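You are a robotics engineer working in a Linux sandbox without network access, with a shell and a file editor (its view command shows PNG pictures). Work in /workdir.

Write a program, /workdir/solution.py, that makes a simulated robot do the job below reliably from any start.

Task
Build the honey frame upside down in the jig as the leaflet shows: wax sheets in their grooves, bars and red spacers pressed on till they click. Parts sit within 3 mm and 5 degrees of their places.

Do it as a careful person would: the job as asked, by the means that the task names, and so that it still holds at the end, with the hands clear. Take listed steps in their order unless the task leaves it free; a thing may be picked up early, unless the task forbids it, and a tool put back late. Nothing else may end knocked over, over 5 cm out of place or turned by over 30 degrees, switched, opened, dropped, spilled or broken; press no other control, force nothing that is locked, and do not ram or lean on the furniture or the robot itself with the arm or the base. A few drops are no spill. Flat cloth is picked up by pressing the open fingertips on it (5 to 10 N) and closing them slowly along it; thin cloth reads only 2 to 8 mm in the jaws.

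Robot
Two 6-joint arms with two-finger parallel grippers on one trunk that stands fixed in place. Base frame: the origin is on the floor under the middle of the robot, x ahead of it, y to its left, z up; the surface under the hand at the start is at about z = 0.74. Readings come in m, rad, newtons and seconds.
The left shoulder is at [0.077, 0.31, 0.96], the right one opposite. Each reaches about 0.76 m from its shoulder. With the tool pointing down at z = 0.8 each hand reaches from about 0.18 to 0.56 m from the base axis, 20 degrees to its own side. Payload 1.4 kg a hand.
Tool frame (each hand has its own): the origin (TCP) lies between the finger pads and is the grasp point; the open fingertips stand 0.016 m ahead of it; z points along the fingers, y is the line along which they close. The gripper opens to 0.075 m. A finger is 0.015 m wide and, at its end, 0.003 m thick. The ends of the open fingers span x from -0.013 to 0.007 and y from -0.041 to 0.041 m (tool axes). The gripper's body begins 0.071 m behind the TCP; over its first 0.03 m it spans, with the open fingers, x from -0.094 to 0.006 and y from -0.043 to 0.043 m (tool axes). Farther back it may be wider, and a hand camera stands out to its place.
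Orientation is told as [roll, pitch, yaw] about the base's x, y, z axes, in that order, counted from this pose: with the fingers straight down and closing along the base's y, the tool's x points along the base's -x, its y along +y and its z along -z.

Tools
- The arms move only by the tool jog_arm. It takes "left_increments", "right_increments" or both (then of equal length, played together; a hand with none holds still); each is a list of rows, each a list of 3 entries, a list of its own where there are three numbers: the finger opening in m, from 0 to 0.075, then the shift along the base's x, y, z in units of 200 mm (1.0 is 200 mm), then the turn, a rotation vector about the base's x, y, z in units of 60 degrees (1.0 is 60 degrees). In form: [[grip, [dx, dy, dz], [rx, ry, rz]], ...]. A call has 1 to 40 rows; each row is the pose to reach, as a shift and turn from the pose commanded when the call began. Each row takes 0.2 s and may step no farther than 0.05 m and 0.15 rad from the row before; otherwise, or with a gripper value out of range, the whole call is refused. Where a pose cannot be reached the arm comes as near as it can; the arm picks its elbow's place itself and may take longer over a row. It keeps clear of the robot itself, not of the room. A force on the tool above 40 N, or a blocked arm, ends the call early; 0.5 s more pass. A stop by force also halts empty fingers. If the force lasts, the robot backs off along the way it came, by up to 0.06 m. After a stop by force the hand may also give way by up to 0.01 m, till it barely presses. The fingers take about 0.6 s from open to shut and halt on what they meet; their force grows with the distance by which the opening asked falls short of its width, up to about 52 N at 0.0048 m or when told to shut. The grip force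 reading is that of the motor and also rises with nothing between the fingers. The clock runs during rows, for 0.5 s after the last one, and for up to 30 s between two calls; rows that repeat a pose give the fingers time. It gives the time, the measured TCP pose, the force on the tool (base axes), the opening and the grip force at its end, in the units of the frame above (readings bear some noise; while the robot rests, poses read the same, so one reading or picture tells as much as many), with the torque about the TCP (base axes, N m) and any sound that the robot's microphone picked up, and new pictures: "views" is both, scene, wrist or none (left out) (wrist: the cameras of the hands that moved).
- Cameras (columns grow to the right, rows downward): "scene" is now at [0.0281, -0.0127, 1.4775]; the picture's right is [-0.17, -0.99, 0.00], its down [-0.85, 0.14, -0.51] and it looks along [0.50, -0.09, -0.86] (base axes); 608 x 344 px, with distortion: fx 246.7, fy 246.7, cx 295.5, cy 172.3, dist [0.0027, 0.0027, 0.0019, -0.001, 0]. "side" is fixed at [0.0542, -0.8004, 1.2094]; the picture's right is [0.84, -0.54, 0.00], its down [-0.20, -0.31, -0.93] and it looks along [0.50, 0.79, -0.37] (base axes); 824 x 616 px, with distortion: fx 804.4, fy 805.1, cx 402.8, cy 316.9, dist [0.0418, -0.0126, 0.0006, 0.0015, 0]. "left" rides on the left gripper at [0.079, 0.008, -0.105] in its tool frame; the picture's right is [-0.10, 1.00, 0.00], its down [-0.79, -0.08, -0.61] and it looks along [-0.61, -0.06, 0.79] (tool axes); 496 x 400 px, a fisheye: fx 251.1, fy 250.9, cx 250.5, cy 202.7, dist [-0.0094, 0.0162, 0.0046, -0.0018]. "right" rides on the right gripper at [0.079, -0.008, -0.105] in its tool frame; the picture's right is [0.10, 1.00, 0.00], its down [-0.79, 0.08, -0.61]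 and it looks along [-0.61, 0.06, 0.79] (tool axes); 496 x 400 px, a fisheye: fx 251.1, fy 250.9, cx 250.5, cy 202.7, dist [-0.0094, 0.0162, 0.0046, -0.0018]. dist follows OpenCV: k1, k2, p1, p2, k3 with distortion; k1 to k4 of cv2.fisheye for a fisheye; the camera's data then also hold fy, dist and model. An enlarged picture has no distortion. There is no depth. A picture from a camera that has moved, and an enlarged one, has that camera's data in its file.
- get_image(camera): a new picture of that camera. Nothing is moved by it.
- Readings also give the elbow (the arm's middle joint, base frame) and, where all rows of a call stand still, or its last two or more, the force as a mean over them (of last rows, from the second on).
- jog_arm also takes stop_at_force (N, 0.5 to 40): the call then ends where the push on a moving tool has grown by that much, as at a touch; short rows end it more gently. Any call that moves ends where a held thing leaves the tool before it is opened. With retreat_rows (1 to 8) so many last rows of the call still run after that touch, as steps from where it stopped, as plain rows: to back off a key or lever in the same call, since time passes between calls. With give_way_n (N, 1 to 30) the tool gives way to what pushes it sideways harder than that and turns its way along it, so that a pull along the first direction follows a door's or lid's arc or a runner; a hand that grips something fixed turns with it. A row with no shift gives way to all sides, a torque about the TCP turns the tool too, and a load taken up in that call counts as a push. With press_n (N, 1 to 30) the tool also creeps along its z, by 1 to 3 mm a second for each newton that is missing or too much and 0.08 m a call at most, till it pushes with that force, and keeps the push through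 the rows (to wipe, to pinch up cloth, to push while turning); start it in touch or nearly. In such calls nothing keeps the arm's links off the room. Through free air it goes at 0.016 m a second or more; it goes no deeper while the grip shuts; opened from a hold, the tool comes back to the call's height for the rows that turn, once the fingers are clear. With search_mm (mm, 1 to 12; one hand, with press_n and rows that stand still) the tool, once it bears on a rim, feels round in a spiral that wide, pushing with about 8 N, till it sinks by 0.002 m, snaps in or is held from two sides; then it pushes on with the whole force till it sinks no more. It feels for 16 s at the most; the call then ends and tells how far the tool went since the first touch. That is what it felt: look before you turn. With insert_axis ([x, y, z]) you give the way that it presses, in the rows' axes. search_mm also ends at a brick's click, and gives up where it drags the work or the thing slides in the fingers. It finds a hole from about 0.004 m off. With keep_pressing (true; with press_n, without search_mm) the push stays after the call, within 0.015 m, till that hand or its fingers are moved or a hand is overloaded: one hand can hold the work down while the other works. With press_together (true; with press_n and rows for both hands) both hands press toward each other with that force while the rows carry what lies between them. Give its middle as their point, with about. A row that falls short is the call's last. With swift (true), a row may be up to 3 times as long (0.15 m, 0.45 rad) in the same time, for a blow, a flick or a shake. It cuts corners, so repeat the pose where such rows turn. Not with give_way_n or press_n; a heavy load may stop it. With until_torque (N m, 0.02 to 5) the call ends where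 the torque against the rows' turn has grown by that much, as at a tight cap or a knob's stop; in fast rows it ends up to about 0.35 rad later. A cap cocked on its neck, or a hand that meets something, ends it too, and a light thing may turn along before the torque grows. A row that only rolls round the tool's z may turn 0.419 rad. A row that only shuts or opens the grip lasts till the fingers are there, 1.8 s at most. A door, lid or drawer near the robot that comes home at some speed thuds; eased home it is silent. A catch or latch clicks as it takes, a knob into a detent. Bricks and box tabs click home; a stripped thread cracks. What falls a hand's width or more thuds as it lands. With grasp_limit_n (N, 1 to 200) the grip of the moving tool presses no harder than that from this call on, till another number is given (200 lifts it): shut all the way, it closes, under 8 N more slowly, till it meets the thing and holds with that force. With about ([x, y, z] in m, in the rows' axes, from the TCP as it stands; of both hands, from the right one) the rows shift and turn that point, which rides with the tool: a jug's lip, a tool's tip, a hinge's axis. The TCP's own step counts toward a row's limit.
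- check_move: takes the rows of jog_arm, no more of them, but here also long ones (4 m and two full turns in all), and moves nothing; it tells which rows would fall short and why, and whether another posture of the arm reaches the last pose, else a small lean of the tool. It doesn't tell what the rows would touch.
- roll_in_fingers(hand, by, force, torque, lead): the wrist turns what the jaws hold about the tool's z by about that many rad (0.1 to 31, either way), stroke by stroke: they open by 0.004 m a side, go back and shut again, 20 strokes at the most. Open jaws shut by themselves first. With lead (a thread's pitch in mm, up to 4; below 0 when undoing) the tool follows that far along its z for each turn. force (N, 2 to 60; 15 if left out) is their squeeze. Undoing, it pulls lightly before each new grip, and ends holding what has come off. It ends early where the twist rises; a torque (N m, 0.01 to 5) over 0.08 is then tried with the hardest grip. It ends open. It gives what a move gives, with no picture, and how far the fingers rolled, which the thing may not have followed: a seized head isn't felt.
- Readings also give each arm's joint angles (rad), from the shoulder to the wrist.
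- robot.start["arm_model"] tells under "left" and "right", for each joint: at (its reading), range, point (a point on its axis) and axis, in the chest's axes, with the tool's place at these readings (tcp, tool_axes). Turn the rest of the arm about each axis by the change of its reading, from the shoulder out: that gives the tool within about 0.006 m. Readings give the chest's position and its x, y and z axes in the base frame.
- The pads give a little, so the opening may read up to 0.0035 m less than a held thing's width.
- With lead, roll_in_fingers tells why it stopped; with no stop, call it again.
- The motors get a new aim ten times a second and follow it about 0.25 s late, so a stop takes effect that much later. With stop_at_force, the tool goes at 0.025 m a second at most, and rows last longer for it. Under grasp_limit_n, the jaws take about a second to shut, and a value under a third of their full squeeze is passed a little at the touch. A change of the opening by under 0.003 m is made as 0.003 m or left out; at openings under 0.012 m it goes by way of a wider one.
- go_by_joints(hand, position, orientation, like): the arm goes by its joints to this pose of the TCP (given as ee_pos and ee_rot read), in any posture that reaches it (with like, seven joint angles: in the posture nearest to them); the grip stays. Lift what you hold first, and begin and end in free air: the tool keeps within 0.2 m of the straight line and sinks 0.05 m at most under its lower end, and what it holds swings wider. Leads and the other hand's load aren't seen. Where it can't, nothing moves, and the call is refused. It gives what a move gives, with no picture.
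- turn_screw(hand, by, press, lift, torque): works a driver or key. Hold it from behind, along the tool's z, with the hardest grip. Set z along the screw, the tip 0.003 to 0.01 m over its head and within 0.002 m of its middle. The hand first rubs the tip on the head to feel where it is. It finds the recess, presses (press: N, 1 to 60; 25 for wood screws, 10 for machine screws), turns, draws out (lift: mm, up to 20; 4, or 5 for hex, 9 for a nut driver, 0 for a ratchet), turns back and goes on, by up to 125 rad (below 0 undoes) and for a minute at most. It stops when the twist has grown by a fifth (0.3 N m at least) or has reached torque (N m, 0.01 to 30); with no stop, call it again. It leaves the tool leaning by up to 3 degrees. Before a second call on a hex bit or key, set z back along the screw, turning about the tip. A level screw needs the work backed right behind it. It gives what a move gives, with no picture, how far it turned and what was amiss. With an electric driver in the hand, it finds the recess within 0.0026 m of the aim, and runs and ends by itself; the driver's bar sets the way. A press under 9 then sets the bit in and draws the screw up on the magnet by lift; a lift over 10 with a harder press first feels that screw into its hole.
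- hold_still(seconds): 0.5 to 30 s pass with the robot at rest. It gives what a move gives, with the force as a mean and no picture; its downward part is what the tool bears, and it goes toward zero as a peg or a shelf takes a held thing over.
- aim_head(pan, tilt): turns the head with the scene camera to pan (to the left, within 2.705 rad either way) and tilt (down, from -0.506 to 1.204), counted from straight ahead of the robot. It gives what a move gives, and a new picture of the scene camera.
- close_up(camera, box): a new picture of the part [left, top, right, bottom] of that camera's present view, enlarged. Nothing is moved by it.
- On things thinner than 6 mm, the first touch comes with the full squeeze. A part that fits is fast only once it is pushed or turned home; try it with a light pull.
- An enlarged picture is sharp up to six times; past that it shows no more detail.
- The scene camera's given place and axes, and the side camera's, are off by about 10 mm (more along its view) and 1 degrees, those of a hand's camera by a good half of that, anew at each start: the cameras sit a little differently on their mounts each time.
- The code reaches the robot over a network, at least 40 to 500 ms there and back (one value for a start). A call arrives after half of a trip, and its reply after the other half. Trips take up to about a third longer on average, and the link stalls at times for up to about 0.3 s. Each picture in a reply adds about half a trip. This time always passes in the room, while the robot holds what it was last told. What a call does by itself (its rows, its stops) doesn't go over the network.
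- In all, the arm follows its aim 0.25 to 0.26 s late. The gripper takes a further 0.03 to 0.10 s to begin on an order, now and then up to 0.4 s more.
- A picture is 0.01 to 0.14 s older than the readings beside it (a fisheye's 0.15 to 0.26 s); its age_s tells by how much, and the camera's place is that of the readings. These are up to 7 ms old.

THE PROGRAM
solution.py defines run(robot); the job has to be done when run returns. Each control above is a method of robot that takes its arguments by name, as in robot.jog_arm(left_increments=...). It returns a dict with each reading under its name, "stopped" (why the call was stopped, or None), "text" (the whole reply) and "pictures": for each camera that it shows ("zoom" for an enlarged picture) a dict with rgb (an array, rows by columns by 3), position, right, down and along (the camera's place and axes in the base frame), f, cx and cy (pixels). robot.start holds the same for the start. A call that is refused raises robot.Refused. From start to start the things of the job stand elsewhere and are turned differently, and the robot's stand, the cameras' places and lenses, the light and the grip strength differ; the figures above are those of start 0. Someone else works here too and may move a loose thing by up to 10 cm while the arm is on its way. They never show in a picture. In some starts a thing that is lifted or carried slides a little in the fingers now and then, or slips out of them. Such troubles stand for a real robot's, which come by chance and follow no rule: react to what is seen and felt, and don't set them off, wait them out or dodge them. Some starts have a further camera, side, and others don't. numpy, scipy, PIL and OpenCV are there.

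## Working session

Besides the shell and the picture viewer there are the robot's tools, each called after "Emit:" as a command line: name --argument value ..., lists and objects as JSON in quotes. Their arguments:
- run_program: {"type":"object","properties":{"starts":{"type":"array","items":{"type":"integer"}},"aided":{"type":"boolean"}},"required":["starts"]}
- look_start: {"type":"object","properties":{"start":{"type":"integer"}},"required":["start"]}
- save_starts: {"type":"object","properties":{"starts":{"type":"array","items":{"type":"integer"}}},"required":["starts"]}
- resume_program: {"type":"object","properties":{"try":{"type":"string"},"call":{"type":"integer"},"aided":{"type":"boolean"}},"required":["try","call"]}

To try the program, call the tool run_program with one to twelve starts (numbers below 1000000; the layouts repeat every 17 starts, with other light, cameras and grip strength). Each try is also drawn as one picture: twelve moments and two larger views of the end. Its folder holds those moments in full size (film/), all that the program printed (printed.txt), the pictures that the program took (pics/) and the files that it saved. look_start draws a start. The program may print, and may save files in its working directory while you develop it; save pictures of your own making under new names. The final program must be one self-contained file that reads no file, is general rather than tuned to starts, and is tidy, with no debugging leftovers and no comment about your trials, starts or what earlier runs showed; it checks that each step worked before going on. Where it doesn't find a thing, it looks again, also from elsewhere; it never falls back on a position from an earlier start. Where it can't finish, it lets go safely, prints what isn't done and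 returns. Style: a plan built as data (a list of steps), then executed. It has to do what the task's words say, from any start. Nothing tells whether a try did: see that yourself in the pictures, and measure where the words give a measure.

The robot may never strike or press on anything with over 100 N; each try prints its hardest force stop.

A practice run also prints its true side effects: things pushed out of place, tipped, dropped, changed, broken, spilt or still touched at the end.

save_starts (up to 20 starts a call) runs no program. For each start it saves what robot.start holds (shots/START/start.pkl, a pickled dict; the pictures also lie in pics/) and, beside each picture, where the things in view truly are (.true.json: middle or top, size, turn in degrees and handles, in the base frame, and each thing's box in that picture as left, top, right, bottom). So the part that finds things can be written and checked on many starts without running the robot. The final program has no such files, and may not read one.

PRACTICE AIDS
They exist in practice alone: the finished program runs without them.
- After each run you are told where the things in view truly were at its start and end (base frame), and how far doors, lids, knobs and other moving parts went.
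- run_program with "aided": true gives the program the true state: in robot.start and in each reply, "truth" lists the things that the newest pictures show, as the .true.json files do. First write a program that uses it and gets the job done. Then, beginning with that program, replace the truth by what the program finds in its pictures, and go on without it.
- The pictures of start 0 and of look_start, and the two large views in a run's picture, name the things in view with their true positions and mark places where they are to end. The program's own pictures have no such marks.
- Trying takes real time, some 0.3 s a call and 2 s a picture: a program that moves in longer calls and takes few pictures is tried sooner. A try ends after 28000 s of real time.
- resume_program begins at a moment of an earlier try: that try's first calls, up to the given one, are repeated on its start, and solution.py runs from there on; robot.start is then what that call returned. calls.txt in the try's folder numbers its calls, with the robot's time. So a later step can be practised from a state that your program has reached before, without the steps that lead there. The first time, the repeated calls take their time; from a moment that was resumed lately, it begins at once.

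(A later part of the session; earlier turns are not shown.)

```bash
cd /workdir; cat src/b_shapes.py; cat src/g_find.py; cat dev/study2.py; cat tools/L.sh tools/sum.sh /tmp/ed.py
```

```text
# ---------------------------------------------------------------- shapes (mm)

# How a level face of each material looks beside the table: brightness, red over green, green over blue (see tint).
LOOKS = {"table": (0, 0, 0), "jig": (0.19, 0.82, 0.09), "wood": (0.66, 0.37, -0.15), "rack": (0.2, 0.55, -0.03),
         "wax": (0.6, 0.59, 0.39), "red": (0.1, 1.5, -0.15), "finger": (-0.25, 0.33, -0.2),
         "unknown": (np.nan,) * 3, "mask": (np.nan,) * 3}
BOTH = (-1, 1)


class Piece:
    """A convex solid."""

    def __init__(self, points, material, edges=None):
        self.points, self.material = np.array(points, float) * MM, material
        self.middle = self.points.mean(0)
        self.radius = np.linalg.norm(self.points - self.middle, axis=1).max()
        hull = ConvexHull(self.points)
        self.planes = hull.equations[np.unique(hull.equations.round(6) + 0.0, axis=0, return_index=True)[1]]
        self.edges = edges or sorted({tuple(sorted(np.delete(corners, k)))
                                      for i, corners in enumerate(hull.simplices) for k, j in enumerate(hull.neighbors[i])
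                                      if hull.equations[i, :3] @ hull.equations[j, :3] < 0.98})


class Body:
    """Pieces that move as one."""

    def __init__(self, name, pieces, T=None, compact=True):
        self.name, self.pieces = name, pieces
        self.T = np.eye(4) if T is None else T
        self.ends = np.array([p.points[list(e)] for p in pieces for e in p.edges])
        corners = np.vstack([p.points for p in pieces])
        self.bounds = corners.min(0), corners.max(0)
        self.boxes = [self.bounds] if compact else [(p.points.min(0), p.points.max(0)) for p in pieces]


def box(xs, ys, zs, material):
    return Piece(list(itertools.product(xs, ys, zs)), material)


def along_y(profile, ys, material):
    return Piece([(x, y, z) for x, z in profile for y in ys], material)


def along_x(profile, xs, material):
    return Piece([(x, y, z) for y, z in profile for x in xs], material)


def drum(axis, radius, *ends):
    """The solid about discs that stand square to an axis (0 to 2), which hides what is behind it."""
    ring = np.insert([(np.cos(a), np.sin(a)) for a in (np.arange(8) + 0.5) * np.pi / 4], axis, 0, axis=1) * radius * 1.05
    return Piece(np.vstack([ring + end for end in ends]), "mask")


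def finger(side):
    """One finger in the tool's frame with the jaws shut."""
    sections = [[(front, side * inner, z), (back, side * inner, z), (front, side * outer, z), (back, side * outer, z)]
                for z, back, front, inner, outer in FINGER_SECTIONS]
    lengthwise, tip = [(0, 4), (1, 5), (2, 6), (3, 7)], [(0, 1), (0, 2), (1, 3), (2, 3)]
    return [Piece(a + b, "finger", lengthwise + tip * (a is sections[0])) for a, b in zip(sections, sections[1:])]


FINGER_SECTIONS = np.array([(16, -4.1, 7, 0, 2.8), (0, -18.5, 7, 0.1, 5.6), (-11, -28.9, 7, 0.9, 7.6),
                            (-47, -62, 7, 3.2, 22.9), (-62, -80, 7, 4, 25)])
FINGERS = {side: finger(side) for side in BOTH}
PALM = [box((-91, 0), (-52, 52), (-91, -60), "mask"), drum(2, 32, (-44, 0, -88), (-44, 0, -198)),
        box((-92, -70), (-17, 17), (-116, -88), "mask"), drum(0, 9, (-14, 0, -127), (80, 0, -124)),
        drum(1, 19, (86, -20, -123), (86, 20, -123))]
LINKS = [[drum(2, 40, (0, 0, -40), (0, 0, 250))],
         [drum(1, 36, *[(x, y, z) for x, z in ((0, 0), (35, 62)) for y in (-47, 47)]),
          drum(0, 33, (60, 0, 60), (240, 0, 60)), drum(1, 33, (245, -36, 60), (245, 36, 60))],
         [drum(0, 31, (42, 0, 0), (102, 0, 0), (42, 0, 18), (102, 0, 18)), box((-25, 45), (-33, 33), (30, 60), "mask")]]

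BENCH = ([box((-32, 32), (-232, 232), (0, 20), "jig")]
         + [along_y([(s * 11.4, 20), (s * 26.1, 20), (s * 26.1, 29.4), (s * 14.5, 29.4), (s * 11.4, 25)],
                    (t * 70, t * 120), "jig") for s in BOTH for t in BOTH]
         + [along_x([(t * 216.5, 20), (t * 232, 20), (t * 232, 29.4), (t * 219.6, 29.4), (t * 216.5, 25)],
                    (-22, 22), "jig") for t in BOTH]
         + [box((50, 100), (265, 405), (0, 29.8), "rack"), box((-30, 60), (-445, -265), (0, 28), "rack")]
         + [box((124, 156), (t * 90.5, t * 110), (0, 10), "rack") for t in BOTH]
         + [box((148, 156), (-90.5, 90.5), (0, 4), "rack")])
TOP_BAR = ([box((-6.2, 6.2), (-178.6, 178.6), (0, 12), "wood")]
           + [box((-11, 11), (t * 178.6, t * 216), (0, 9.9), "wood") for t in BOTH]
           + [along_y([(s * 1.7, 0), (s * 11, 0), (s * 11, 16), (s * 3.3, 16), (s * 1.7, 13.8)],
                      (t * 4.8, t * 168.9), "wood") for s in BOTH for t in BOTH])
SIDE_BAR = ([box((-1.7, 1.7), (-1.5, 1.5), (12, 130), "wood")]
            + [along_y([(s * 8, 0), (s * 11, 0), (s * 11, 140), (s * 7, 140), (s * 5.1, 137.3), (s * 6.4, 3)],
                       (-4.5, 4.5), "wood") for s in BOTH]
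            + [along_y([(s * 1.7, 12), (s * 8, 12), (s * 8, 130), (s * 5.1, 130), (s * 1.7, 122)],
                       (-4.5, 4.5), "wood") for s in BOTH])
SHEET = [along_x([(s * y, z) for s in BOTH for y, z in ((82.5, 0), (84.5, 2), (84.5, 114), (82.5, 116))],
                 (-1.1, 1.1), "wax")]
BOTTOM_BAR = [box((-4.85, 4.85), (-178, 178), (0, 9.8), "wood")]
SPACER = ([box((-18.5, 18.5), (-10, 10), (10, 14.8), "red")]
          + [along_y([(s * 13, 0), (s * 18.5, 0), (s * 18.5, 10), (s * 11.3, 10), (s * 11.3, 2.7)], (-10, 10), "red")
             for s in BOTH])


def place(x, y, z):
    return pose(vec(x, y, z) * MM)


@dataclass(eq=False)
class Kind:
    """What parts of one kind have in common. Lengths are in mm, in the part's own frame."""
    name: str
    pieces: list
    holds: list        # where the pads may lie, the axis along which they close, and the width there
    entry: float       # how far above its seat it begins to go in
    play: float        # how well it has to be lined up for that
    newtons: float = 0   # the push that it takes to click home
    presses: tuple = ()    # where it is held to push it home
    pokes: tuple = ()      # where the shut fingertips may push it home
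    lying: tuple = ((0, 0, 0),)    # the turns about x, y and z (degrees) in which it may lie on the table, the usual first


def both_ways(*values):
    return [sign * value for value in values for sign in BOTH]


TOP = Kind("top bar", TOP_BAR, [((0, y, 8), X, 22) for y in both_ways(25, 40, 50, 140, 150)], 10, 1.8,
           lying=[(0, roll, 0) for roll in (0, 90, 180, 270)])
SIDE = Kind("side bar", SIDE_BAR, [((0, 0, z), axis, width) for z in (60, 80, 100, 115, 126) for axis, width in ((X, 22), (Y, 9))],
            16, 1.2, 18, [(0, 0, 0)], lying=[(90, roll, yaw) for roll in (0, 90) for yaw in (0, 180)])
WAX = Kind("wax sheet", SHEET, [((0, y, z), X, 2.2) for y in range(-60, 61, 15) for z in (88, 100)], 128, 1.8,
           lying=[(0, 90, 0), (0, 270, 0)])
BOTTOM = Kind("bottom bar", BOTTOM_BAR, [((0, y, z), X, 9.7) for y in both_ways(20, 40, 60, 85, 110, 135, 154) for z in (4, 7.5)],
              10, 1.3, 23, [(0, y, 0) for y in (0, -173, 173)])
RED = Kind("spacer", SPACER, [((0, 0, 9), X, 37), ((0, 0, 12.5), X, 37), ((0, 0, 9), Y, 20)], 10, 1.2, 22, [(0, 0, 10)], [(0, 0, 14.8)],
           lying=[(tip, 0, yaw) for tip in (0, 90, 180, 270) for yaw in (0, 60, 120)] + [(0, 90, yaw) for yaw in range(0, 360, 60)])
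TWINS = [np.eye(4), pose(R=turn(Z * np.pi))]    # every part looks the same after half a turn


class Part(Body):
    def __init__(self, kind, T):
        super().__init__(kind.name, kind.pieces, T)
        self.kind = kind
        self.centre = sum(self.bounds) / 2
        self.radius = np.linalg.norm(self.bounds[1] - self.centre)
        self.lost = self.snapped = self.seated = False
        self.source = None    # where it was last taken up
        self.tried = []       # each arm that has gone for it, with the tool's pose
        self.mirages = []     # poses in which it seemed to lie but was not found from near by
        low, high = self.bounds
        self.long = high[1] > 0.15
        self.spots = self.centre + np.outer((-1, 1, 0) if self.long else (0,), Y) * (high[1] - 0.03)
        steps = [np.linspace(a, b, int((b - a) / 0.012) + 2) for a, b in zip(low, high)]
        self.rim = np.array([p for k in range(3) for p in itertools.product(
            *[steps[i] if i == k else (low[i], high[i]) for i in range(3)])])
        self.feet = np.array(list(itertools.product((low[0], high[0]), (low[1], high[1]), (low[2],))))

    def loose(self, mm):
        """The doubt about its pose where it lies flat or stands in its rack, give or take some mm."""
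        if self.kind is RED:
            return doubt((mm, mm, 0), (0, 0, min(3 * mm, 20)))
        along = self.T[:2, np.argmax((self.bounds[1] - self.bounds[0]) * (np.abs(self.T[2, :3]) < 0.7))]
        return turned(pose(R=turn(Z * np.arctan2(-along[0], along[1]))), doubt((mm, 2 * mm, 3), (1, 0.5, 0.3 * mm)) if self.kind is BOTTOM
                      else doubt((mm, 2 * mm, 0.3), (0.1, 0.3, min(0.06 * mm / self.radius, mm))))

    def balls(self, T):
        return np.c_[apply(T, self.rim), np.zeros(len(self.rim))]

    def middle(self):
        return apply(self.T, self.centre)

    def nearest_twin(self, T):
        """Of the poses that look like T, the one turned most like the part is now."""
        return max((T @ twin for twin in TWINS), key=lambda U: np.trace(U[:3, :3].T @ self.T[:3, :3]))

    def off(self, T):
        """How far its middle is from where it would be at pose T, and by what angle it is turned from there."""
        T = self.nearest_twin(T)
        return np.linalg.norm(self.middle() - apply(T, self.centre)), np.linalg.norm(gap(self.T, T)[3:])

    def near(self, T, mm):
        distance, angle = self.off(T)
        return distance < mm * MM and angle < (2 + 0.7 * mm) * DEG


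RACKED = ([(SIDE, place(75, y, 6)) for y in (285, 335, 385)] + [(WAX, place(x, -355, 6)) for x in (-15, 45)])


# ---------------------------------------------------------------- finding things on the table

CELL = 3 * MM
GRID = np.stack(np.meshgrid(np.arange(0.2, 0.9, CELL), np.arange(-0.66, 0.66, CELL), indexing="ij"), -1)


class Overhead:
    """What a view shows of the level plane at height z, leaving out what known bodies hide."""

    def __init__(self, view, z, bodies):
        points = np.dstack([GRID, np.full(GRID.shape[:2], z)]).reshape(-1, 3)
        uv, inside = view.project(points)
        rays = unit(points - view.T[:3, 3])
        bare = np.isin(cast(view.T[:3, 3], rays, bodies)[1], (MATERIALS.index("table"), UNKNOWN))
        self.seen = (inside & bare).reshape(GRID.shape[:2])
        self.tints = tint(view.colours(uv.reshape(GRID.shape)))
        usual = self.seen & (GRID[..., 0] < 0.7) & (np.abs(GRID[..., 1]) < 0.5)
        if usual.any():
            self.tints -= np.median(self.tints[usual], axis=0)

    def likeness(self, material):
        off = (self.tints - LOOKS[material]) / (0.35, 0.12 + 0.2 * LOOKS[material][1], 0.13)
        return (np.exp(-0.5 * (off ** 2).sum(2)) * self.seen).astype(np.float32)

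    def bare(self, points):
        """Whether nothing but table is seen under the points."""
        cells = tuple(np.clip(np.rint((points[:, :2] - GRID[0, 0]) / CELL).astype(int), 0, np.array(GRID.shape[:2]) - 1).T)
        return np.mean(self.seen[cells] & (self.likeness("table")[cells] < 0.1)) < 0.2

    def patches(self, material, width, length, yaws, count):
        """The likeliest places (x, y, yaw) of an oblong of that material, its length along y at yaw 0."""
        likeness = self.likeness(material)
        half = int((np.hypot(width, length) / 2 + 0.02) / CELL)
        a, b = np.mgrid[-half:half + 1, -half:half + 1] * CELL
        scores = []
        for yaw in yaws:
            out = np.maximum(np.abs(a * np.cos(yaw) + b * np.sin(yaw)) - width / 2,
                             np.abs(b * np.cos(yaw) - a * np.sin(yaw)) - length / 2)
            inner, rim = out < 0, (out > CELL) & (out < 4 * CELL)
            scores.append(cv2.filter2D(likeness, -1, (inner / inner.sum() - rim / rim.sum()).astype(np.float32),
                                       borderType=cv2.BORDER_CONSTANT))
        best, yaw_at = np.max(scores, 0), np.asarray(yaws)[np.argmax(scores, 0)]
        found = []
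        while len(found) < count and best.max() > 0.08:
            k = np.unravel_index(best.argmax(), best.shape)
            found.append((*GRID[k], yaw_at[k]))
            a, b = np.moveaxis(GRID - GRID[k], -1, 0)
            c, s = np.cos(yaw_at[k]), np.sin(yaw_at[k])
            best[(np.abs(a * c + b * s) < width) & (np.abs(b * c - a * s) < 0.6 * length + 0.01)] = 0
        return found

    def backdrop(self):
        """Slabs that lean back from the feet of whatever stands at the far side, such as the leaflet."""
        other = (self.seen & (self.likeness("table") < 0.25) & (GRID[..., 0] > 0.62)).astype(np.uint8)
        solid = cv2.morphologyEx(other, cv2.MORPH_OPEN, np.ones((17, 17), np.uint8))
        slabs = []
        for k in range(0, solid.shape[1] - 10, 10):
            rows = np.flatnonzero(solid[:, k:k + 10].any(1))
            if len(rows):
                slabs.append(Body("backdrop", [box((0, 100), (0, 30), (-50, 290), "unknown")],
                                  pose((*GRID[rows[0], k], TABLE_Z), turn(Y * 15 * DEG))))
        return slabs
exec(open('/workdir/dev/lib.py').read())
class Fake:
    def __init__(s,k): s.start=pickle.load(open(f'/workdir/shots/{k}/start.pkl','rb'))
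class Bare:
    def bare(s,p): return True
KIND={'frame spacer':RED,'grooved top bar':TOP,'side bar':SIDE,'thin bottom bar':BOTTOM,'wax foundation sheet':WAX}
def fake_cell(s):
    c=Builder(Fake(s)); W=true_world(s); c.bench=Body('bench',BENCH,W[0].T,False); c.parts=[Part(KIND[b.name],b.T) for b in W[1:]]; c.backdrop=[Body('wall',WALL,c.bench.T)]; c.table=Bare()
    return c
def desc(h,p):
    if not h: return 'NONE'
    T=p.T@h.tool; return f"{h.arm.name[0]}{h.cost:.1f}@{(apply(h.tool,Z*.01)*1e3).round().astype(int).tolist()[1:]}w{h.width*1e3:.0f}t{np.degrees(np.arccos(-T[2,2])):.0f}k{np.degrees(np.arcsin(abs(T[2,1]))):.0f}".replace(', ',',').replace('k0','')
if __name__=='__main__':
  which=eval(sys.argv[1])
  for s in map(int,sys.argv[2:]):
    c=fake_cell(s); out=[]; t=time.time()
    for i,step in enumerate(PLAN):
        seat=c.seat(step); p=c.choose(step.kind,seat); o=''; src=Berth(p.T,.025 if p.kind in(SIDE,WAX) else .01); B=None
        try:
          for _ in range(3*(i in which)):
            if src.aloft: B,h=seat,hold_to_carry(c,[c.other(h.arm)],p,src,seat)
            else: B,h=next_leg(c,p,src,seat)
            o+=desc(h,p); p.T=B.T; src=B
            if B is seat:
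                o+='s%.2f'%max(slack(h.arm.joints(seat.T@tw@h.tool)) for tw in TWINS); break
            g=gap(np.eye(4),inverse(c.bench.T)@B.T); o+=f'>({g[0]*1e3:.0f},{g[1]*1e3:.0f},{np.degrees(g[5]):.0f}{",air%.0f"%np.degrees(np.arccos(B.T[2,2])) if B.aloft else ""})'
        except Trouble: o+='NONE'
        if o: out.append(o)
        p.T=seat.T; p.seated=True
    print(s,round(c.bench.T[1,3],2),' | '.join(out),f'{time.time()-t:.0f}s',flush=True)
#!/bin/bash
# L.sh run start t0 t1
awk -v a=$3 -v b=$4 '$1+0>=a && $1+0<=b' /workdir/runs/$1_start$2/log.txt | sed -E 's/\[-0\. -0\. -0\.\]//; s/ +/ /g; s/-0\. /0 /g; s/\. / /g; s/\.\]/]/g' | cut -c1-${5:-190}
#!/bin/bash
# sum.sh RUN : one line per start
for d in /workdir/runs/$1_start*; do s=${d##*start}; echo "$s L$((s%17)) snaps $(grep -o 'heard:.*' $d/log.txt | grep -o 'snap' | wc -l) pops $(grep -o 'heard:.*' $d/log.txt | grep -o 'pop' | wc -l) thud $(grep -c thud $d/log.txt) done $(grep -c 'PRINT done' $d/log.txt) setb $(grep -c 'PRINT setback' $d/log.txt) via $(grep -c '##### .* via' $d/log.txt) repress $(grep -c '### press' $d/log.txt) noroute $(grep -c 'route.*None' $d/log.txt) leant $(grep -c 'leant' $d/log.txt) purch $(grep 'lift done' $d/log.txt | grep -o 'purchase [-0-9.]*' | cut -d' ' -f2 | cut -d. -f1 | tr '\n' ' ') $(tail -1 $d/log.txt | sed 's/ \+/ /g')"; done
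def sub(f,a,b,n=1):
    s=open(f).read(); assert s.count(a)>=1,(f,a); open(f,'w').write(s.replace(a,b) if n==0 else s.replace(a,b,n))
def cut(f,a,b,new):
    s=open(f).read(); i=s.index(a); j=s.index(b,i+1) if b else len(s); open(f,'w').write(s[:i]+new+s[j:])
```

```bash
cd /workdir; cp -r src /tmp/src_bak_1700; grep -h '>>' runs/028_start*/log.txt | sed -E 's/^ *[0-9.]+ +>> //; s/[0-9.]+/N/g' | sort | uniq -c | sort -rn | head -30; grep -H 'out of reach' runs/028_start*/log.txt | cut -c1-230 | head -40
```

```text
     62 heard: snap
     19 right hand out of reach, approached as far as the arm can: row N (row N: the arm would meet the robot's body; short by N m and N rad)
      3 left hand out of reach, approached as far as the arm can: row N (row N: the arm would meet the other arm; short by N m and N rad)
      2 stopped in row N (right hand): the arm was blocked; the commanded pose is now the measured one
      2 heard: thud
      2 heard: pop
      1 stopped in row N (right hand): the held thing left the tool; the commanded pose is now the measured one
      1 stopped in row N (left hand): the arm was blocked; the commanded pose is now the measured one
      1 heard: snap, pop
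runs/028_start38/log.txt:1013.0    >> right hand out of reach, approached as far as the arm can: row 1 (row 1: the arm would meet the robot's body; short by 0.003 m and 0.017 rad)
runs/028_start38/log.txt:1013.8    >> right hand out of reach, approached as far as the arm can: row 1 (row 1: the arm would meet the robot's body; short by 0.02 m and 0.052 rad)
runs/028_start38/log.txt:1014.8    >> right hand out of reach, approached as far as the arm can: row 1 (row 1: the arm would meet the robot's body; short by 0.019 m and 0.052 rad)
runs/028_start38/log.txt:1015.6    >> right hand out of reach, approached as far as the arm can: row 1 (row 1: the arm would meet the robot's body; short by 0.02 m and 0.052 rad)
runs/028_start38/log.txt:1026.5    >> right hand out of reach, approached as far as the arm can: row 2 (row 2: the arm would meet the robot's body; short by 0.009 m and 0.035 rad)
runs/028_start38/log.txt:1027.5    >> right hand out of reach, approached as far as the arm can: row 2 (row 2: the arm would meet the robot's body; short by 0.004 m and 0.017 rad)
runs/028_start38/log.txt:1028.5    >> right hand out of reach, approached as far as the arm can: row 2 (row 2: the arm would meet the robot's body; short by 0.004 m and 0.017 rad)
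runs/028_start38/log.txt:1070.1    >> right hand out of reach, approached as far as the arm can: row 1 (row 1: the arm would meet the robot's body; short by 0.005 m and 0.017 rad)
runs/028_start38/log.txt:1070.9    >> right hand out of reach, approached as far as the arm can: row 1 (row 1: the arm would meet the robot's body; short by 0.02 m and 0.052 rad)
runs/028_start38/log.txt:1071.7    >> right hand out of reach, approached as far as the arm can: row 1 (row 1: the arm would meet the robot's body; short by 0.02 m and 0.052 rad)
runs/028_start38/log.txt:1072.5    >> right hand out of reach, approached as far as the arm can: row 1 (row 1: the arm would meet the robot's body; short by 0.021 m and 0.052 rad)
runs/028_start38/log.txt:1075.3    >> right hand out of reach, approached as far as the arm can: row 1 (row 1: the arm would meet the robot's body; short by 0.008 m and 0.052 rad)
runs/028_start38/log.txt:1076.1    >> right hand out of reach, approached as far as the arm can: row 1 (row 1: the arm would meet the robot's body; short by 0.03 m and 0.052 rad)
runs/028_start38/log.txt:1076.9    >> right hand out of reach, approached as far as the arm can: row 1 (row 1: the arm would meet the robot's body; short by 0.008 m and 0.035 rad)
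runs/028_start39/log.txt: 108.4    >> right hand out of reach, approached as far as the arm can: row 2 (row 2: the arm would meet the robot's body; short by 0.012 m and 0.0 rad)
runs/028_start39/log.txt: 177.3    >> right hand out of reach, approached as far as the arm can: row 1 (row 1: the arm would meet the robot's body; short by 0.004 m and 0.0 rad)
runs/028_start39/log.txt: 761.4    >> right hand out of reach, approached as far as the arm can: row 23 (row 23: the arm would meet the robot's body; short by 0.004 m and 0.017 rad)
runs/028_start42/log.txt: 980.7    >> right hand out of reach, approached as far as the arm can: row 37 (row 37: the arm would meet the robot's body; short by 0.004 m and 0.052 rad)
runs/028_start42/log.txt: 981.8    >> right hand out of reach, approached as far as the arm can: row 1 (row 1: the arm would meet the robot's body; short by 0.013 m and 0.122 rad)
runs/028_start44/log.txt: 381.2    >> left hand out of reach, approached as far as the arm can: row 5 (row 5: the arm would meet the other arm; short by 0.012 m and 0.035 rad)
runs/028_start44/log.txt: 382.2    >> left hand out of reach, approached as far as the arm can: row 2 (row 2: the arm would meet the other arm; short by 0.021 m and 0.052 rad)
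runs/028_start44/log.txt: 383.2    >> left hand out of reach, approached as far as the arm can: row 2 (row 2: the arm would meet the other arm; short by 0.032 m and 0.087 rad)
```

```bash
cd /workdir; cat src/c_vision.py
```

```text
# ---------------------------------------------------------------- seeing

class View:
    """One picture with the pose of its camera."""

    def __init__(self, picture, T=None):
        self.rgb = np.asarray(picture["rgb"])[..., :3]
        self.smooth = cv2.GaussianBlur(self.rgb.astype(np.float32), (0, 0), 0.8)
        self.size = vec(self.rgb.shape[1], self.rgb.shape[0])
        self.f = vec(picture["f"], picture.get("fy", picture["f"]))
        self.centre = vec(picture["cx"], picture["cy"]) - 0.5
        self.fisheye = picture.get("model") == "fisheye"
        self.dist = np.r_[np.asarray(picture.get("dist", ()), float), np.zeros(5)][:5]
        axes = np.array([picture[k] for k in ("right", "down", "along")], float).T
        self.told = pose(picture["position"], Rotation.from_matrix(axes).as_matrix())
        self.T = self.told.copy() if T is None else T.copy()

    def project(self, points):
        """Pixels of points in space, and whether each lies in the picture."""
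        p = (np.atleast_2d(points) - self.T[:3, 3]) @ self.T[:3, :3]
        k = self.dist
        if self.fisheye:
            r = np.maximum(np.hypot(p[:, 0], p[:, 1]), 1e-9)
            angle = np.arctan2(r, p[:, 2])
            a = np.minimum(angle, 1.3) ** 2
            q = p[:, :2] * (angle * (1 + a * (k[0] + a * (k[1] + a * (k[2] + a * k[3])))) / r)[:, None]
            ok = angle < 1.0
        else:
            q = p[:, :2] / np.maximum(p[:, 2:], 1e-3)
            ok = (p[:, 2] > 1e-3) & (np.abs(q).max(1) < 2.5)
            x, y = np.clip(q, -3, 3).T
            a = x * x + y * y
            q = q * (1 + a * (k[0] + a * (k[1] + a * k[4])))[:, None] + np.c_[
                2 * k[2] * x * y + k[3] * (a + 2 * x * x), k[2] * (a + 2 * y * y) + 2 * k[3] * x * y]
        uv = q * self.f + self.centre
        return uv, ok & (uv > 3).all(1) & (uv < self.size - 4).all(1)

    def shows(self, point):
        return np.abs(self.project(point)[0] / self.size - 0.5).max() < 0.44

    def rays(self, uv):
        """Directions in space of pixels."""
        q = ((np.atleast_2d(uv) - self.centre) / self.f).reshape(-1, 1, 2)
        if self.fisheye:
            q = cv2.fisheye.undistortPoints(q, np.eye(3), self.dist[:4])
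        elif self.dist.any():
            q = cv2.undistortPoints(q, np.eye(3), self.dist)
        return unit(np.c_[q.reshape(-1, 2), np.ones(len(q))]) @ self.T[:3, :3].T

    def on_level(self, uv, z):
        """Where the rays of pixels meet the level plane at height z."""
        d = self.rays(uv)
        return self.T[:3, 3] + d * ((z - self.T[2, 3]) / np.minimum(d[:, 2], -1e-3))[:, None]

    def colours(self, uv):
        flat = uv.reshape(len(uv), -1, 2).astype(np.float32)
        found = cv2.remap(self.smooth, flat, None, cv2.INTER_LINEAR, borderMode=cv2.BORDER_REPLICATE)
        return found.reshape(*uv.shape[:-1], 3)


def tint(rgb):
    """Log brightness and two log colour ratios; their steps do not depend on the light."""
    r, g, b = np.moveaxis(np.log(np.asarray(rgb, np.float32) + 4), -1, 0)
    return np.stack([(r + g + b) / 3, 1.8 * (r - g), 1.2 * (g - b)], -1)


MATERIALS, TINTS = list(LOOKS), np.array(list(LOOKS.values()))
UNKNOWN, MASK = MATERIALS.index("unknown"), MATERIALS.index("mask")


def cast(origin, rays, bodies):
    """Distance, material and surface normal at the first hit of each ray."""
    far = np.where(rays[:, 2] < -1e-3, (TABLE_Z - origin[2]) / np.minimum(rays[:, 2], -1e-3), 9.0)
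    ground = origin + rays * far[:, None]
    bare = (far < 9) & (ground[:, 0] > 0.2) & (ground[:, 0] < 0.70) & (np.abs(ground[:, 1]) < 0.65)
    material = np.where(bare, MATERIALS.index("table"), UNKNOWN)
    normal = np.tile(Z, (len(rays), 1))
    for body in bodies:
        R = body.T[:3, :3]
        o, local = (origin - body.T[:3, 3]) @ R, rays @ R
        for piece in body.pieces:
            towards = piece.middle - o
            near = np.flatnonzero(towards @ towards - np.maximum(local @ towards, 0) ** 2 < piece.radius ** 2)
            if not len(near):
                continue
            slope = local[near] @ piece.planes[:, :3].T
            t = -(piece.planes[:, :3] @ o + piece.planes[:, 3]) / np.where(slope == 0, 1e-12, slope)
            entries = np.where(slope < 0, t, -9)
            enter, leave = entries.max(1), np.where(slope >= 0, t, 9).min(1)
            hit = (enter < leave) & (enter > 0) & (enter < far[near])
            k = near[hit]
            far[k], material[k] = enter[hit], MATERIALS.index(piece.material)
            normal[k] = piece.planes[entries[hit].argmax(1), :3] @ R.T
    return far, material, normal


class Edges:
    """Points on the visible edges of a body in a view, with the picture's steps across each."""

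    def __init__(self, view, body, bodies, spacing=5.0):
        self.view, self.body = view, body
        eye = view.T[:3, 3]
        a, b = apply(body.T, body.ends[:, 0]), apply(body.T, body.ends[:, 1])
        span = np.linalg.norm(np.cross(b - a, unit(a + b - 2 * eye)), axis=1)
        pixels = span * view.f[0] / np.maximum(np.linalg.norm((a + b) / 2 - eye, axis=1), 0.1)
        counts = np.where(pixels < 5, 0, np.clip(np.sqrt(pixels * 30) / spacing, 1, 40)).astype(int)
        self.edge = np.repeat(np.arange(len(a)), counts)
        part = (np.arange(len(self.edge)) - np.repeat(np.cumsum(counts) - counts, counts) + 1) / (counts[self.edge] + 1)
        self.local = body.ends[self.edge, 0] + part[:, None] * np.diff(body.ends, axis=1)[self.edge, 0]
        points = apply(body.T, self.local)
        self.uv, inside = view.project(points)
        along = unit(view.project(points + unit(b - a)[self.edge] * 1e-4)[0] - self.uv)
        self.across = np.c_[-along[:, 1], along[:, 0]]
        self.keep(inside & (points[:, 2] > TABLE_Z + 1.5 * MM) & (np.linalg.norm(points - eye, axis=1) > 0.045))
        self.expected = np.zeros((len(self.uv), 3))
        if len(self.uv):
            self.foresee(bodies)

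    def keep(self, which):
        for name in ("edge", "local", "uv", "across", "expected"):
            if hasattr(self, name):
                setattr(self, name, getattr(self, name)[which])

    def foresee(self, bodies):
        """Keeps the points where two different surfaces meet and works out the step between them."""
        eye, n = self.view.T[:3, 3], len(self.uv)
        uv = np.concatenate([self.uv + k * self.across for k in (-2.2, -0.2, 0.2, 2.2)])
        far, material, normal = cast(eye, self.view.rays(uv), bodies)
        far, material, normal = far.reshape(4, n), material.reshape(4, n), normal.reshape(4, n, 3)
        distance = np.linalg.norm(apply(self.body.T, self.local) - eye, axis=1)
        seen = np.abs(far[1:3].min(0) - distance) < 1.0 * MM + distance / self.view.f[0]
        shade = TINTS[material]
        shade[..., 0] += 0.45 * (np.maximum(normal[..., 2], -0.3) - 1)
        same = material[1:] == material[:-1]
        flat = same & ((normal[1:] * normal[:-1]).sum(-1) > 0.97)
        alone = np.where(same[1], flat[0] & flat[2], same[0] & same[2])
        self.expected = shade[2] - shade[1]
        self.keep(seen & ~flat[1] & alone & (material != MASK).all(0))

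    def measure(self, reach):
        """Finds the steps within reach pixels of each point and rates how well they suit it."""
        t = np.arange(-reach - 3, reach + 4, dtype=float)
        line = self.uv[:, None] + t[None, :, None] * self.across[:, None]
        along = np.c_[self.across[:, 1], -self.across[:, 0]][:, None]
        colour = sum(self.view.colours(line + k * along) for k in (-1.5, 0, 1.5)) / 3
        steep = np.linalg.norm(colour[:, 2:] - colour[:, :-2], axis=2)
        before, here, after = steep[:, 1:-3], steep[:, 2:-2], steep[:, 3:-1]
        tints = tint(colour)
        step = tints[:, 5:-1] - tints[:, 1:-5]
        strength = np.linalg.norm(step, axis=2)
        size = np.linalg.norm(self.expected, axis=1)[:, None]
        vague = ~(size > 0.12)
        agree = (unit(step) * unit(np.nan_to_num(self.expected))[:, None]).sum(2)
        quality = np.where(vague, 0.35 * np.minimum(strength / 0.2, 1) ** 2,
                           np.clip((agree - 0.3) / 0.5, 0, 1) * np.minimum(strength / np.where(vague, 1, 0.4 * size), 1) ** 2)
        framed = ((line > 2) & (line < self.view.size - 3)).all(2)[:, 3:-3]
        quality *= (here >= before) & (here > after) & (here > 3) & framed
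        offset = t[3:-3] + 0.5 * (after - before) / np.maximum(2 * here - before - after, 1e-6)
        best = np.argsort(-quality, axis=1)[:, :3 + reach // 6]
        self.quality, self.offset = (np.take_along_axis(v, best, 1) for v in (quality, offset))
        self.worth = np.where(vague[:, 0], 0.35, 1.0)
        self.share = 1 / np.sqrt(np.maximum(np.bincount(self.edge)[self.edge] / 3, 1))

    def slide(self):
        """How far each point has moved across its edge since it was measured."""
        return ((self.view.project(apply(self.body.T, self.local))[0] - self.uv) * self.across).sum(1)

    def slopes(self, freedoms):
        """Pixels across the edge for a unit of each freedom."""
        points = apply(self.body.T, self.local)
        uv = self.view.project(points)[0]
        g = np.stack([((self.view.project(points + e * 1e-5)[0] - uv) * self.across).sum(1) for e in np.eye(3)], 1) * 1e5
        return np.hstack([((self.body in f.movers) - (self.view in f.movers))
                          * np.c_[g, np.cross(points - f.pivot, g)] @ f.basis for f in freedoms])

    def matches(self, width):
        return self.quality * np.exp(-0.5 * ((self.slide()[:, None] - self.offset) / width) ** 2)


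class Freedom:
    """A way in which views and bodies may be off together; basis holds one twist per unit of doubt."""

    def __init__(self, movers, pivot, *doubts):
        self.movers, self.pivot = list(movers), np.array(pivot, float)
        axes, sizes, _ = np.linalg.svd(np.hstack([np.diag(d) if np.ndim(d) == 1 else d for d in doubts]), full_matrices=False)
        self.basis = (axes * sizes)[:, sizes > 1e-9]
        self.used = np.zeros(self.basis.shape[1])
        self.spread, self.motion = self.basis @ self.basis.T, np.eye(4)

    def move(self, step):
        motion = screw(self.basis @ step, self.pivot)
        self.used, self.motion = self.used + step, motion @ self.motion
        for mover in self.movers:
            mover.T = motion @ mover.T

    def undo(self):
        back, self.used, self.motion = inverse(self.motion), 0 * self.used, np.eye(4)
        for mover in self.movers:
            mover.T = back @ mover.T


def doubt(mm, degrees):
    return np.r_[np.broadcast_to(mm, 3) * MM, np.broadcast_to(degrees, 3) * DEG]


def turned(T, sizes):
    """A doubt that is given along the axes of T."""
    return np.kron(np.eye(2), T[:3, :3]) * sizes


def move_all(freedoms, step):
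    for f, part in zip(freedoms, np.split(step, np.cumsum([len(f.used) for f in freedoms]))):
        f.move(part)


def search(groups, freedoms, reach):
    """Tries many poses at once and moves to the one at which most edges match."""
    J = np.vstack([g.slopes(freedoms) for g in groups]).astype(np.float32)
    used = np.concatenate([f.used for f in freedoms])
    weight = np.concatenate([g.share for g in groups]).astype(np.float32)
    t = np.arange(-reach - 1, reach + 2)
    rows = np.arange(len(J)) * len(t)
    centres, spread = np.zeros((1, len(used))), np.eye(len(used))
    for width in (reach / 6, reach / 9, reach / 14, reach / 22, reach / 35, 1.0):
        width = max(width, 1.0)
        table = np.vstack([(g.quality[..., None] * np.exp(-0.5 * ((t - g.offset[..., None]) / width) ** 2)).max(1)
                           for g in groups]).astype(np.float32)
        table[:, [0, -1]] = 0
        trials = centres[DICE.integers(len(centres), size=2500)] + DICE.normal(size=(2500, len(used))) @ spread
        trials = np.vstack([centres, trials])
        at = np.clip(np.rint(trials.astype(np.float32) @ J.T).astype(np.int32) + reach + 1, 0, len(t) - 1)
        score = table.ravel()[at + rows] @ weight - 0.004 * weight.sum() * ((trials + used) ** 2).sum(1)
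        centres = trials[np.argsort(-score)[:25]]
        stiffness = np.eye(len(used)) * 4 + J.T @ J / (len(J) * (0.45 * width) ** 2)
        spread = np.linalg.cholesky(np.linalg.inv(stiffness)).T
    move_all(freedoms, centres[0])


def settle(groups, freedoms, widths):
    """Least squares on the nearest suitable steps."""
    for width in widths:
        H = np.eye(sum(len(f.used) for f in freedoms))
        pull = -np.concatenate([f.used for f in freedoms])
        for g in groups:
            J, match = g.slopes(freedoms), g.matches(width)
            match = match / (match.sum(1, keepdims=True) + 0.15)
            weight = g.share * g.worth / (0.6 * width) ** 2
            H += J.T @ (J * (weight * match.sum(1))[:, None])
            pull += J.T @ (weight * (match * (g.offset - g.slide()[:, None])).sum(1))
        move_all(freedoms, np.linalg.solve(H, pull))
    cover, k = np.linalg.inv(H), 0
    for f in freedoms:
        n = len(f.used)
        f.spread = f.basis @ cover[k:k + n, k:k + n] @ f.basis.T
        k += n


def edge_groups(views, targets, bodies, spacing=5.0):
    groups = (Edges(v, b, bodies, spacing) for v in views for b in targets)
    return [g for g in groups if len(g.uv)]


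def fit(views, targets, bodies, freedoms, wide=True):
    """Moves the freedoms till the targets' edges lie on the pictures' edges; gives the matches."""
    if wide:
        groups = edge_groups(views, targets, bodies, 7.0)
        if groups:
            swing = np.concatenate([np.linalg.norm(g.slopes(freedoms), axis=1) for g in groups])
            reach = int(np.clip(2.5 * np.percentile(swing, 85), 8, 110))
            for g in groups:
                g.measure(reach)
            search(groups, freedoms, reach)
            settle(groups, freedoms, (3.0, 2.0, 1.5) if reach > 25 else (1.5,))
    for widths in ((2.2, 1.6, 1.2), (1.2, 0.9, 0.8)):
        groups = edge_groups(views, targets, bodies)
        for g in groups:
            g.measure(7)
        settle(groups, freedoms, widths)
    return groups


def evidence(groups):
    """Roughly the log odds that the pictures show what is foreseen."""
    return sum(g.share @ (1.8 * g.matches(1.2).max(1) - 0.8 * g.worth) for g in groups)


def matched(groups):
    """The share of the foreseen edge points that were found."""
    return sum(g.matches(1.2).max(1).sum() for g in groups) / (sum(g.worth.sum() for g in groups) + 4)


def agreement(groups, body):
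    """How well a body was found; the way in which it might most easily lie shifted counts most."""
    groups = [g for g in groups if g.body is body]
    if not groups:
        return 0.0
    found, worth = np.concatenate([g.matches(1.2).max(1) for g in groups]), np.concatenate([g.worth for g in groups])
    shifts = [Freedom([body], body.T[:3, 3], axis) for axis in np.hsplit(turned(body.T, doubt(1, 0))[:, :3], 3)]
    facing = unit(np.vstack([g.slopes(shifts) for g in groups])) ** 2
    overall = matched(groups)
    return min(overall, ((found @ facing + 3 * overall) / (worth @ facing + 3)).min())
```

```bash
cd /workdir; grep -n 'PRINT\|#####' runs/028_start43/log.txt | cut -c1-150 | head -24
```

```text
29:  65.2 ##### top bar SEAT [0. 0. 20. 0. 0. 0.] r0.06@[0,-25,8] w22 t10 k0 t0.1
55: 144.4 PRINT done: lay the top bar in the jig, groove up
56: 144.4 ##### side bar SEAT [0. -173.5 20.  0.  0.  0. ] l1.45@[0,0,100] w9 t80 k0 t6.2
89: 259.8 PRINT done: press on the right side bar
90: 259.8 ##### side bar SEAT [0. 0. 20. 0. 0. 0.] l0.35@[0,0,80] w9 t30 k0 t0.1
145: 411.8 PRINT done: press on the middle side bar
146: 411.8 ##### side bar SEAT [0. 173.5 20. 0. 0. 0. ] l0.18@[0,0,80] w22 t0 k0 t0.3
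216: 675.6 PRINT setback: the left arm cannot go straight there
219: 678.5 PRINT setback: the left arm cannot go straight there
222: 681.3 PRINT setback: the left arm cannot go straight there
227: 702.0 ##### side bar SEAT [0. 173.5 20. 0. 0. 0. ] l0.16@[0,0,80] w9 t5 k0 t0.5
230: 708.1 PRINT setback: the side bar is not seen where it should be
235: 717.8 ##### side bar SEAT [0. 173.5 20. 0. 0. 0. ] l0.30@[0,0,60] w22 t35 k4 t0.1
266: 809.8 PRINT done: press on the left side bar
267: 809.8 ##### wax sheet SEAT [0. 86.9 32. 0. 0. 0. ] r0.15@[0,-15,100] w2 t60 k0 t0.0
298: 905.1 PRINT done: slide the left wax sheet into its grooves
299: 905.1 ##### wax sheet SEAT [0. -86.9 32. 0. 0. 0. ] r0.07@[0,0,88] w2 t45 k0 t0.0
330: 998.6 PRINT done: slide the right wax sheet into its grooves
331: 998.6 ##### bottom bar SEAT [0. 0. 150. 0. 0. 0.] l0.50@[0,85,8] w10 t30 k1 t0.6
363:1105.8 PRINT done: press on the bottom bar
364:1105.8 ##### spacer SEAT [0. 190.3 20.4 0. 0. 0. ] l0.52@[0,0,12] w37 t30 k0 t0.3
393:1194.5 PRINT done: press on the left spacer
394:1194.5 ##### spacer via [-90. -180. 0. 0. 0. 30.] l0.53@[0,0,12] w37 t40 k0 t17.8
418:1277.1 ##### spacer SEAT [0. -190.3 20.4 0.  0.  0. ] r0.33@[0,0,12] w37 t35 k0 t0.5
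```

```bash
cd /workdir; tools/L.sh 028 43 411 705 170
```

```text
 411.8 slide l [0.3 -1.7 2 -0.2 -0.5 0.3] miss1.8 w22.4 F[1.2 -1.9 -0.9]
 411.8 == let_go done TRUE [0 0 90] yaw -90.0 tilt 0 est [0.3 -0.1 90.4]
 411.8 PRINT done: press on the middle side bar
 411.8 ##### side bar SEAT [0 173.5 20 0 0 0 ] l0.18@[0,0,80] w22 t0 k0 t0.3
 419.7 travel l 2 [0.04 0.89 -0.78 -0.13 -0.02 -1.53] [-3 -7 -16 8 6 10] w44.2 F[1.5 -0.3 -0.2]
 419.7 v026 l:0.87/59 d1.7 s:0.85/87 d0.5 | side bar 0.59 0.63/143 [74.8 384.9 6 -0.1 0 -0.4] mv0.2 f4 t0.2
 424.2 steady l [0.9 -0.2 3.8 -0.2 0 0.1] miss1.5 w44.2 F[-0.3 -0.4 1.2] 4s
 428.5 slide l [0.2 0.7 2.9 -0.1 0 0.1] miss1.1 w44.2 F[-1 -0.5 1.3]
 435.9 steady l [0.1 0 2.2 0 0 0.1] miss0.7 w44.2 F[-3.3 0.3 -0.2] 7s
 438.2 jaws l 0 w21.1 F[-0.5 0.2 0.1] 35.4
 438.2 == grasp done TRUE [75 385 76] yaw -90.0 tilt 0 est [74.8 385 76 ]
 441.7 slide l [3 -0.2 3.7 0 -0.6 -0.1] miss4.1 w21.1 F[1.8 -0.1 0.4]
 441.7 v027 l:0.79/27 d0.8 s:0.85/56 d0.5 | side bar 0.26 0.37/80 [82.4 387.9 39.1 3.9 -5 -1.7] mv11.7 f12 t0.7 stray side bar 8
 441.7 == lift done purchase 3.4 TRUE [78 385 119] yaw -90.0 tilt 0 est [76.2 383.2 108.6]
 446.9 travel l 2 [-0.43 0.84 -0.59 -0.19 -0.05 -1.04] [7 16 -9 5 4 -7] w21.1 F[5.2 -1.6 0.9]
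 454.9 travel r 1 [1.11 0.55 0.48 -1.98 -0.63 -0.75] [-4 -14 -1 11 1 10] w35.7 F[0.6 -1.8 -0.2]
 454.9 v028 r:0.84/157 d1.7 l:0.79/122 d0.9 s:0.88/164 d1.0 | side bar 0.25 0.40/89 [1 179.5 53.6 2 0.1 0.8] mv4.9 f15 t1.5 stray side bar 3
 468.4 steady l [-1 0.4 0.2 0.1 0.2 0.2] miss1.5 w21.1 F[-0.1 -0.1 -0.4] 14s
 468.4 v029 r:0.82/187 d1.7 l:0.77/99 d1.1 s:0.90/153 d0.6 | side bar 0.25 0.35/87 [-1.1 175.8 41 4 -0.1 0.4] mv1.3 f15 t1.6
 474.6 steady l [0.2 0.7 0.8 -0.1 0 0 ] miss0.6 w21.1 F[3.4 -2 -0.3] 6s
 476.9 part [2.1 175.4 35.2 3.8 -0.3 0 ] w21.1 F[2.9 -0.8 0.6]
 479.6 part [1 165.3 29.5 3 0 -0.2] [0 -0.7 -1 ] w21.1 F[-4.1 3.8 0.3]
 482.9 part [6.2 166.6 27.8 -1.1 -1.3 -0.3] w21.1 F[5.1 -3.9 3.8]
 485.6 part [5.8 167.3 26.7 -1 -1.1 -0.2] [0 0 -1.2] w21.1 F[-3.9 0.9 3.4]
 488.3 part [6.7 166.5 26.5 -1.1 -1.4 -0.1] [0 0 -2.4] w21.1 F[4.9 -2.8 6.2]
 490.6 part [-0.7 175.8 45.5 3.9 0.2 -0.2] w21.1 F[-4.2 2.2 -1.2]
 490.6 v030 r:0.85/169 d0.8 l:0.76/105 d1.7 s:0.89/155 d0.5 | side bar 0.22 0.34/90 [3.9 170.9 44.7 0.6 -1.1 0.4] mv6.8 f15 t1.6
 504.4 steady l [0.8 -0.9 2.3 -0.1 -0.2 -0.1] miss1.7 w21.1 F[2.9 -0.5 0.5] 14s
 504.4 v031 r:0.84/179 d0.3 l:0.82/99 d0.7 s:0.91/147 d0.3 | side bar 0.25 0.33/93 [0 174.3 43.9 3.4 0.6 -0.2] mv1.7 f15 t1.5 stray side bar 3
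 518.1 steady l [0.6 -0.2 2 -0.1 -0.3 0 ] miss1.3 w21.1 F[1.1 -0.2 -0.7] 14s
 520.6 part [-0.5 177.4 30.9 4.1 0.1 0 ] w21.1 F[-1.6 2.1 -0.6]
 523.3 part [0.8 168.5 29.6 3.2 0 0 ] [0 -0.7 -1 ] w21.1 F[4.5 -2.3 -0.2]
 526.4 part [6.9 165.6 27.3 -1.1 -1.5 -0.3] w21.1 F[-3.1 0.4 1 ]
 529.1 part [6.7 165.9 26.8 -1.2 -1.4 -0.1] w21.1 F[-2.5 -0.3 3.5]
 531.9 part [7.5 165.9 26.8 -1.3 -1.6 -0.2] [0 0 -1.2] w21.1 F[2.8 -2.1 4.4]
 534.7 part [7.2 165.9 26.4 -1.3 -1.6 -0.2] [0 0 -2.4] w21.1 F[0 -0.7 6.1]
 537.1 part [3 174.3 47.3 3.7 -0.3 0 ] w21.1 F[5.3 -1.6 1.9]
 539.3 travel r 1 [1.08 0.53 0.58 -2.07 -0.61 -1.26] [5 7 -23 35 -11 -0] w35.7 F[0.7 3.9 -2.4]
 539.3 v032 r:0.89/134 d3.1 l:0.82/105 d1.1 s:0.90/184 d0.6 | side bar 0.22 0.31/104 [2 167.7 45.1 -0.9 -0.5 0.7] mv7.0 f15 t1.5
 549.2 steady l [-0.3 -0.5 -1.2 -0.1 0.2 0.1] miss0.9 w21.1 F[0.3 0.7 -1 ] 10s
 549.2 v033 r:0.87/157 d0.6 l:0.87/98 d1.1 s:0.89/171 d0.7 | side bar 0.20 0.30/96 [0.5 173.9 39.6 3.7 -0.1 0.1] mv2.3 f15 t1.4 stray side bar 3
 559.0 steady l [0 0.1 -0.5 0.1 0 0 ] miss0.4 w21.1 F[6.9 -3.4 0.7] 10s
 559.0 v034 r:0.88/155 d0.4 l:0.86/96 d1.0 s:0.87/170 d0.6 | side bar 0.15 0.30/107 [-0.4 177.6 39.7 4.4 -0.2 0.2] mv1.4 f15 t1.4
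 572.4 steady l [-0.5 0.5 -1.4 0.2 0.2 0 ] miss1.2 w21.1 F[-2.9 1.4 -1.2] 13s
 574.6 part [-1.3 178.1 32.9 4.2 0.3 0 ] w21.1 F[6.6 -3.2 0.1]
 577.3 part [0.8 165.4 27.3 2.8 0.1 0 ] [0 -0.7 -1 ] w21.1 F[5.3 -2.3 1.1]
 580.6 part [3.5 164 26.3 -1.2 -1.1 -0.7] w21.1 F[2.8 -3.5 1.8]
 583.3 part [2.8 165.8 25.4 -1.1 -0.9 -0.3] [0 0 -1.2] w21.1 F[-5.7 0.8 2.4]
 586.0 part [4.5 165.2 25.3 -1.2 -1.2 -0.4] [0 0 -2.4] w21.1 F[6.8 -5.4 7.6]
 588.3 part [3.2 173.8 46.1 3.4 -0.7 -0.1] w21.1 F[1.2 0.1 1 ]
 588.3 v035 r:0.86/130 d1.2 l:0.81/105 d2.3 s:0.86/170 d0.4 | side bar 0.17 0.27/127 [8.1 170.6 47.3 1.2 -2.1 -0.6] mv6.0 f15 t1.4
 601.7 steady l [18.8 -9.4 -4.8 -2.7 -4.8 0.1] miss30.7 w21.1 F[6.1 -4.2 0.9] 13s
 601.7 v036 r:0.84/138 d0.7 l:0.78/116 d1.9 s:0.79/221 d1.4 | side bar 0.24 0.32/117 [26.4 159.7 36.1 0.6 -3.6 0.3] mv3.1 f15 t1.5
 615.2 steady l [12 -5.7 -0.7 -1.5 -3.1 0 ] miss19.2 w21.1 F[1.3 -1.2 -0.3] 14s
 615.2 v037 r:0.85/136 d0.4 l:0.73/120 d1.4 s:0.81/188 d0.4 | side bar 0.16 0.28/131 [19.1 168.6 41.7 2.1 -2.9 0.5] mv1.7 f15 t1.4
 628.6 steady l [5.2 -2.1 -4.4 -0.6 -1.3 0 ] miss8.1 w21.1 F[-0.9 -0.5 -0.1] 13s
 628.6 v038 r:0.86/159 d0.5 l:0.76/112 d0.3 s:0.85/170 d0.4 | side bar 0.16 0.24/114 [6.1 171.4 30.1 2.5 0.2 1.1] mv7.4 f15 t1.4 stray side bar 8
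 642.2 steady l [2.1 -1.6 -0.1 -0.4 -0.8 0 ] miss4.3 w21.1 F[3.8 -1.5 0.6] 14s
 644.5 part [-0.5 177.4 36 4.4 0.3 -0.1] w21.1 F[1.9 -1.7 0.4]
 647.4 part [-0.2 167.3 29.6 3.2 0.5 0 ] [0 -0.7 -1 ] w21.1 F[-3 1.8 -0.5]
 650.5 part [-1.4 174.6 24.2 0.2 0.5 0 ] w21.1 F[0.2 0.5 -1.1]
 652.8 part [0.3 174.4 23.5 0.4 0.5 0 ] w21.1 F[4.1 -1.5 0.7]
 654.9 part [1 173.5 22.6 0 0.4 0 ] [0 0 -1.2] w21.1 F[6 -3.2 0.4]
 657.0 part [2.4 170 23.7 -0.5 0 0 ] [0 0 -2.4] w21.1 F[1.5 -0.5 0.1]
 657.0 == put done purchase 4.4 TRUE [5 171 108] yaw -91.0 tilt 5 est [2.4 170.7 93.7]
 658.7 slide l [-0.4 -2.3 -2.2 -0.5 0.5 0 ] miss3.6 w21.1 F[3.5 -1.6 5.1] push 7
 660.8 slide l [-0.4 -2.5 -3.5 -0.7 0.5 0 ] miss4.2 w21.1 F[3.8 -2.3 9.6] push 13
 662.9 slide l [-0.5 -3.2 -4.6 -0.7 0.7 0 ] miss5.0 w21.1 F[-5.9 3.8 11 ] push 17
 665.2 slide l [-0.7 -3.5 -5.2 -0.8 0.6 0.1] miss5.6 w21.1 F[-1.4 0.8 15.8] push 21
 667.8 slide l [-0.2 -3.1 -6.1 -0.8 0.8 0.1] miss5.3 w21.1 F[0.8 -1.1 20.3] push 26
 670.3 slide l [-0.9 -3.5 -6.2 -0.9 0.8 0.1] miss6.0 w21.1 F[-1.1 1.4 20 ] push 26
 674.1 == press done clicks 2 TRUE [2 172 108] yaw -91.0 tilt 6 est [-1.2 172.7 94.6]
 675.6 jaws l 35 w35.4 F[-2.1 1 -1.3] 0.0
 675.6 PRINT setback: the left arm cannot go straight there
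 676.9 jaws l 35 w35.4 F[-1.4 0.9 -1.2] 0.0
 678.5 jaws l 49 w49.3 F[0.9 -0.2 -0.9] 0.0
 678.5 PRINT setback: the left arm cannot go straight there
 679.8 jaws l 49 w49.3 F[0.4 -0.3 -0.9] 0.0
 681.3 jaws l 63 w63.2 F[1.8 -1.1 -0.3] 0.0
 681.3 PRINT setback: the left arm cannot go straight there
 682.6 jaws l 63 w63.2 F[3 -1.4 -0.1] 0.0
 690.7 travel l 2 [0.59 -0.04 0.22 -0.18 0 0.01] [-2 13 -19 13 5 -12] w63.2 F[2.2 0.8 0.9]
 692.0 jaws r 36 w35.7 F[0.4 0.6 -0.5] 0.0
 702.0 travel r 2 [-0.59 -0.04 0.22 -0.18 0 -0.01] [14 6 -3 4 -12 -11] w35.7 F[-0.3 1.2 -2.1]
 702.0 ##### side bar SEAT [0 173.5 20 0 0 0 ] l0.16@[0,0,80] w9 t5 k0 t0.5
```

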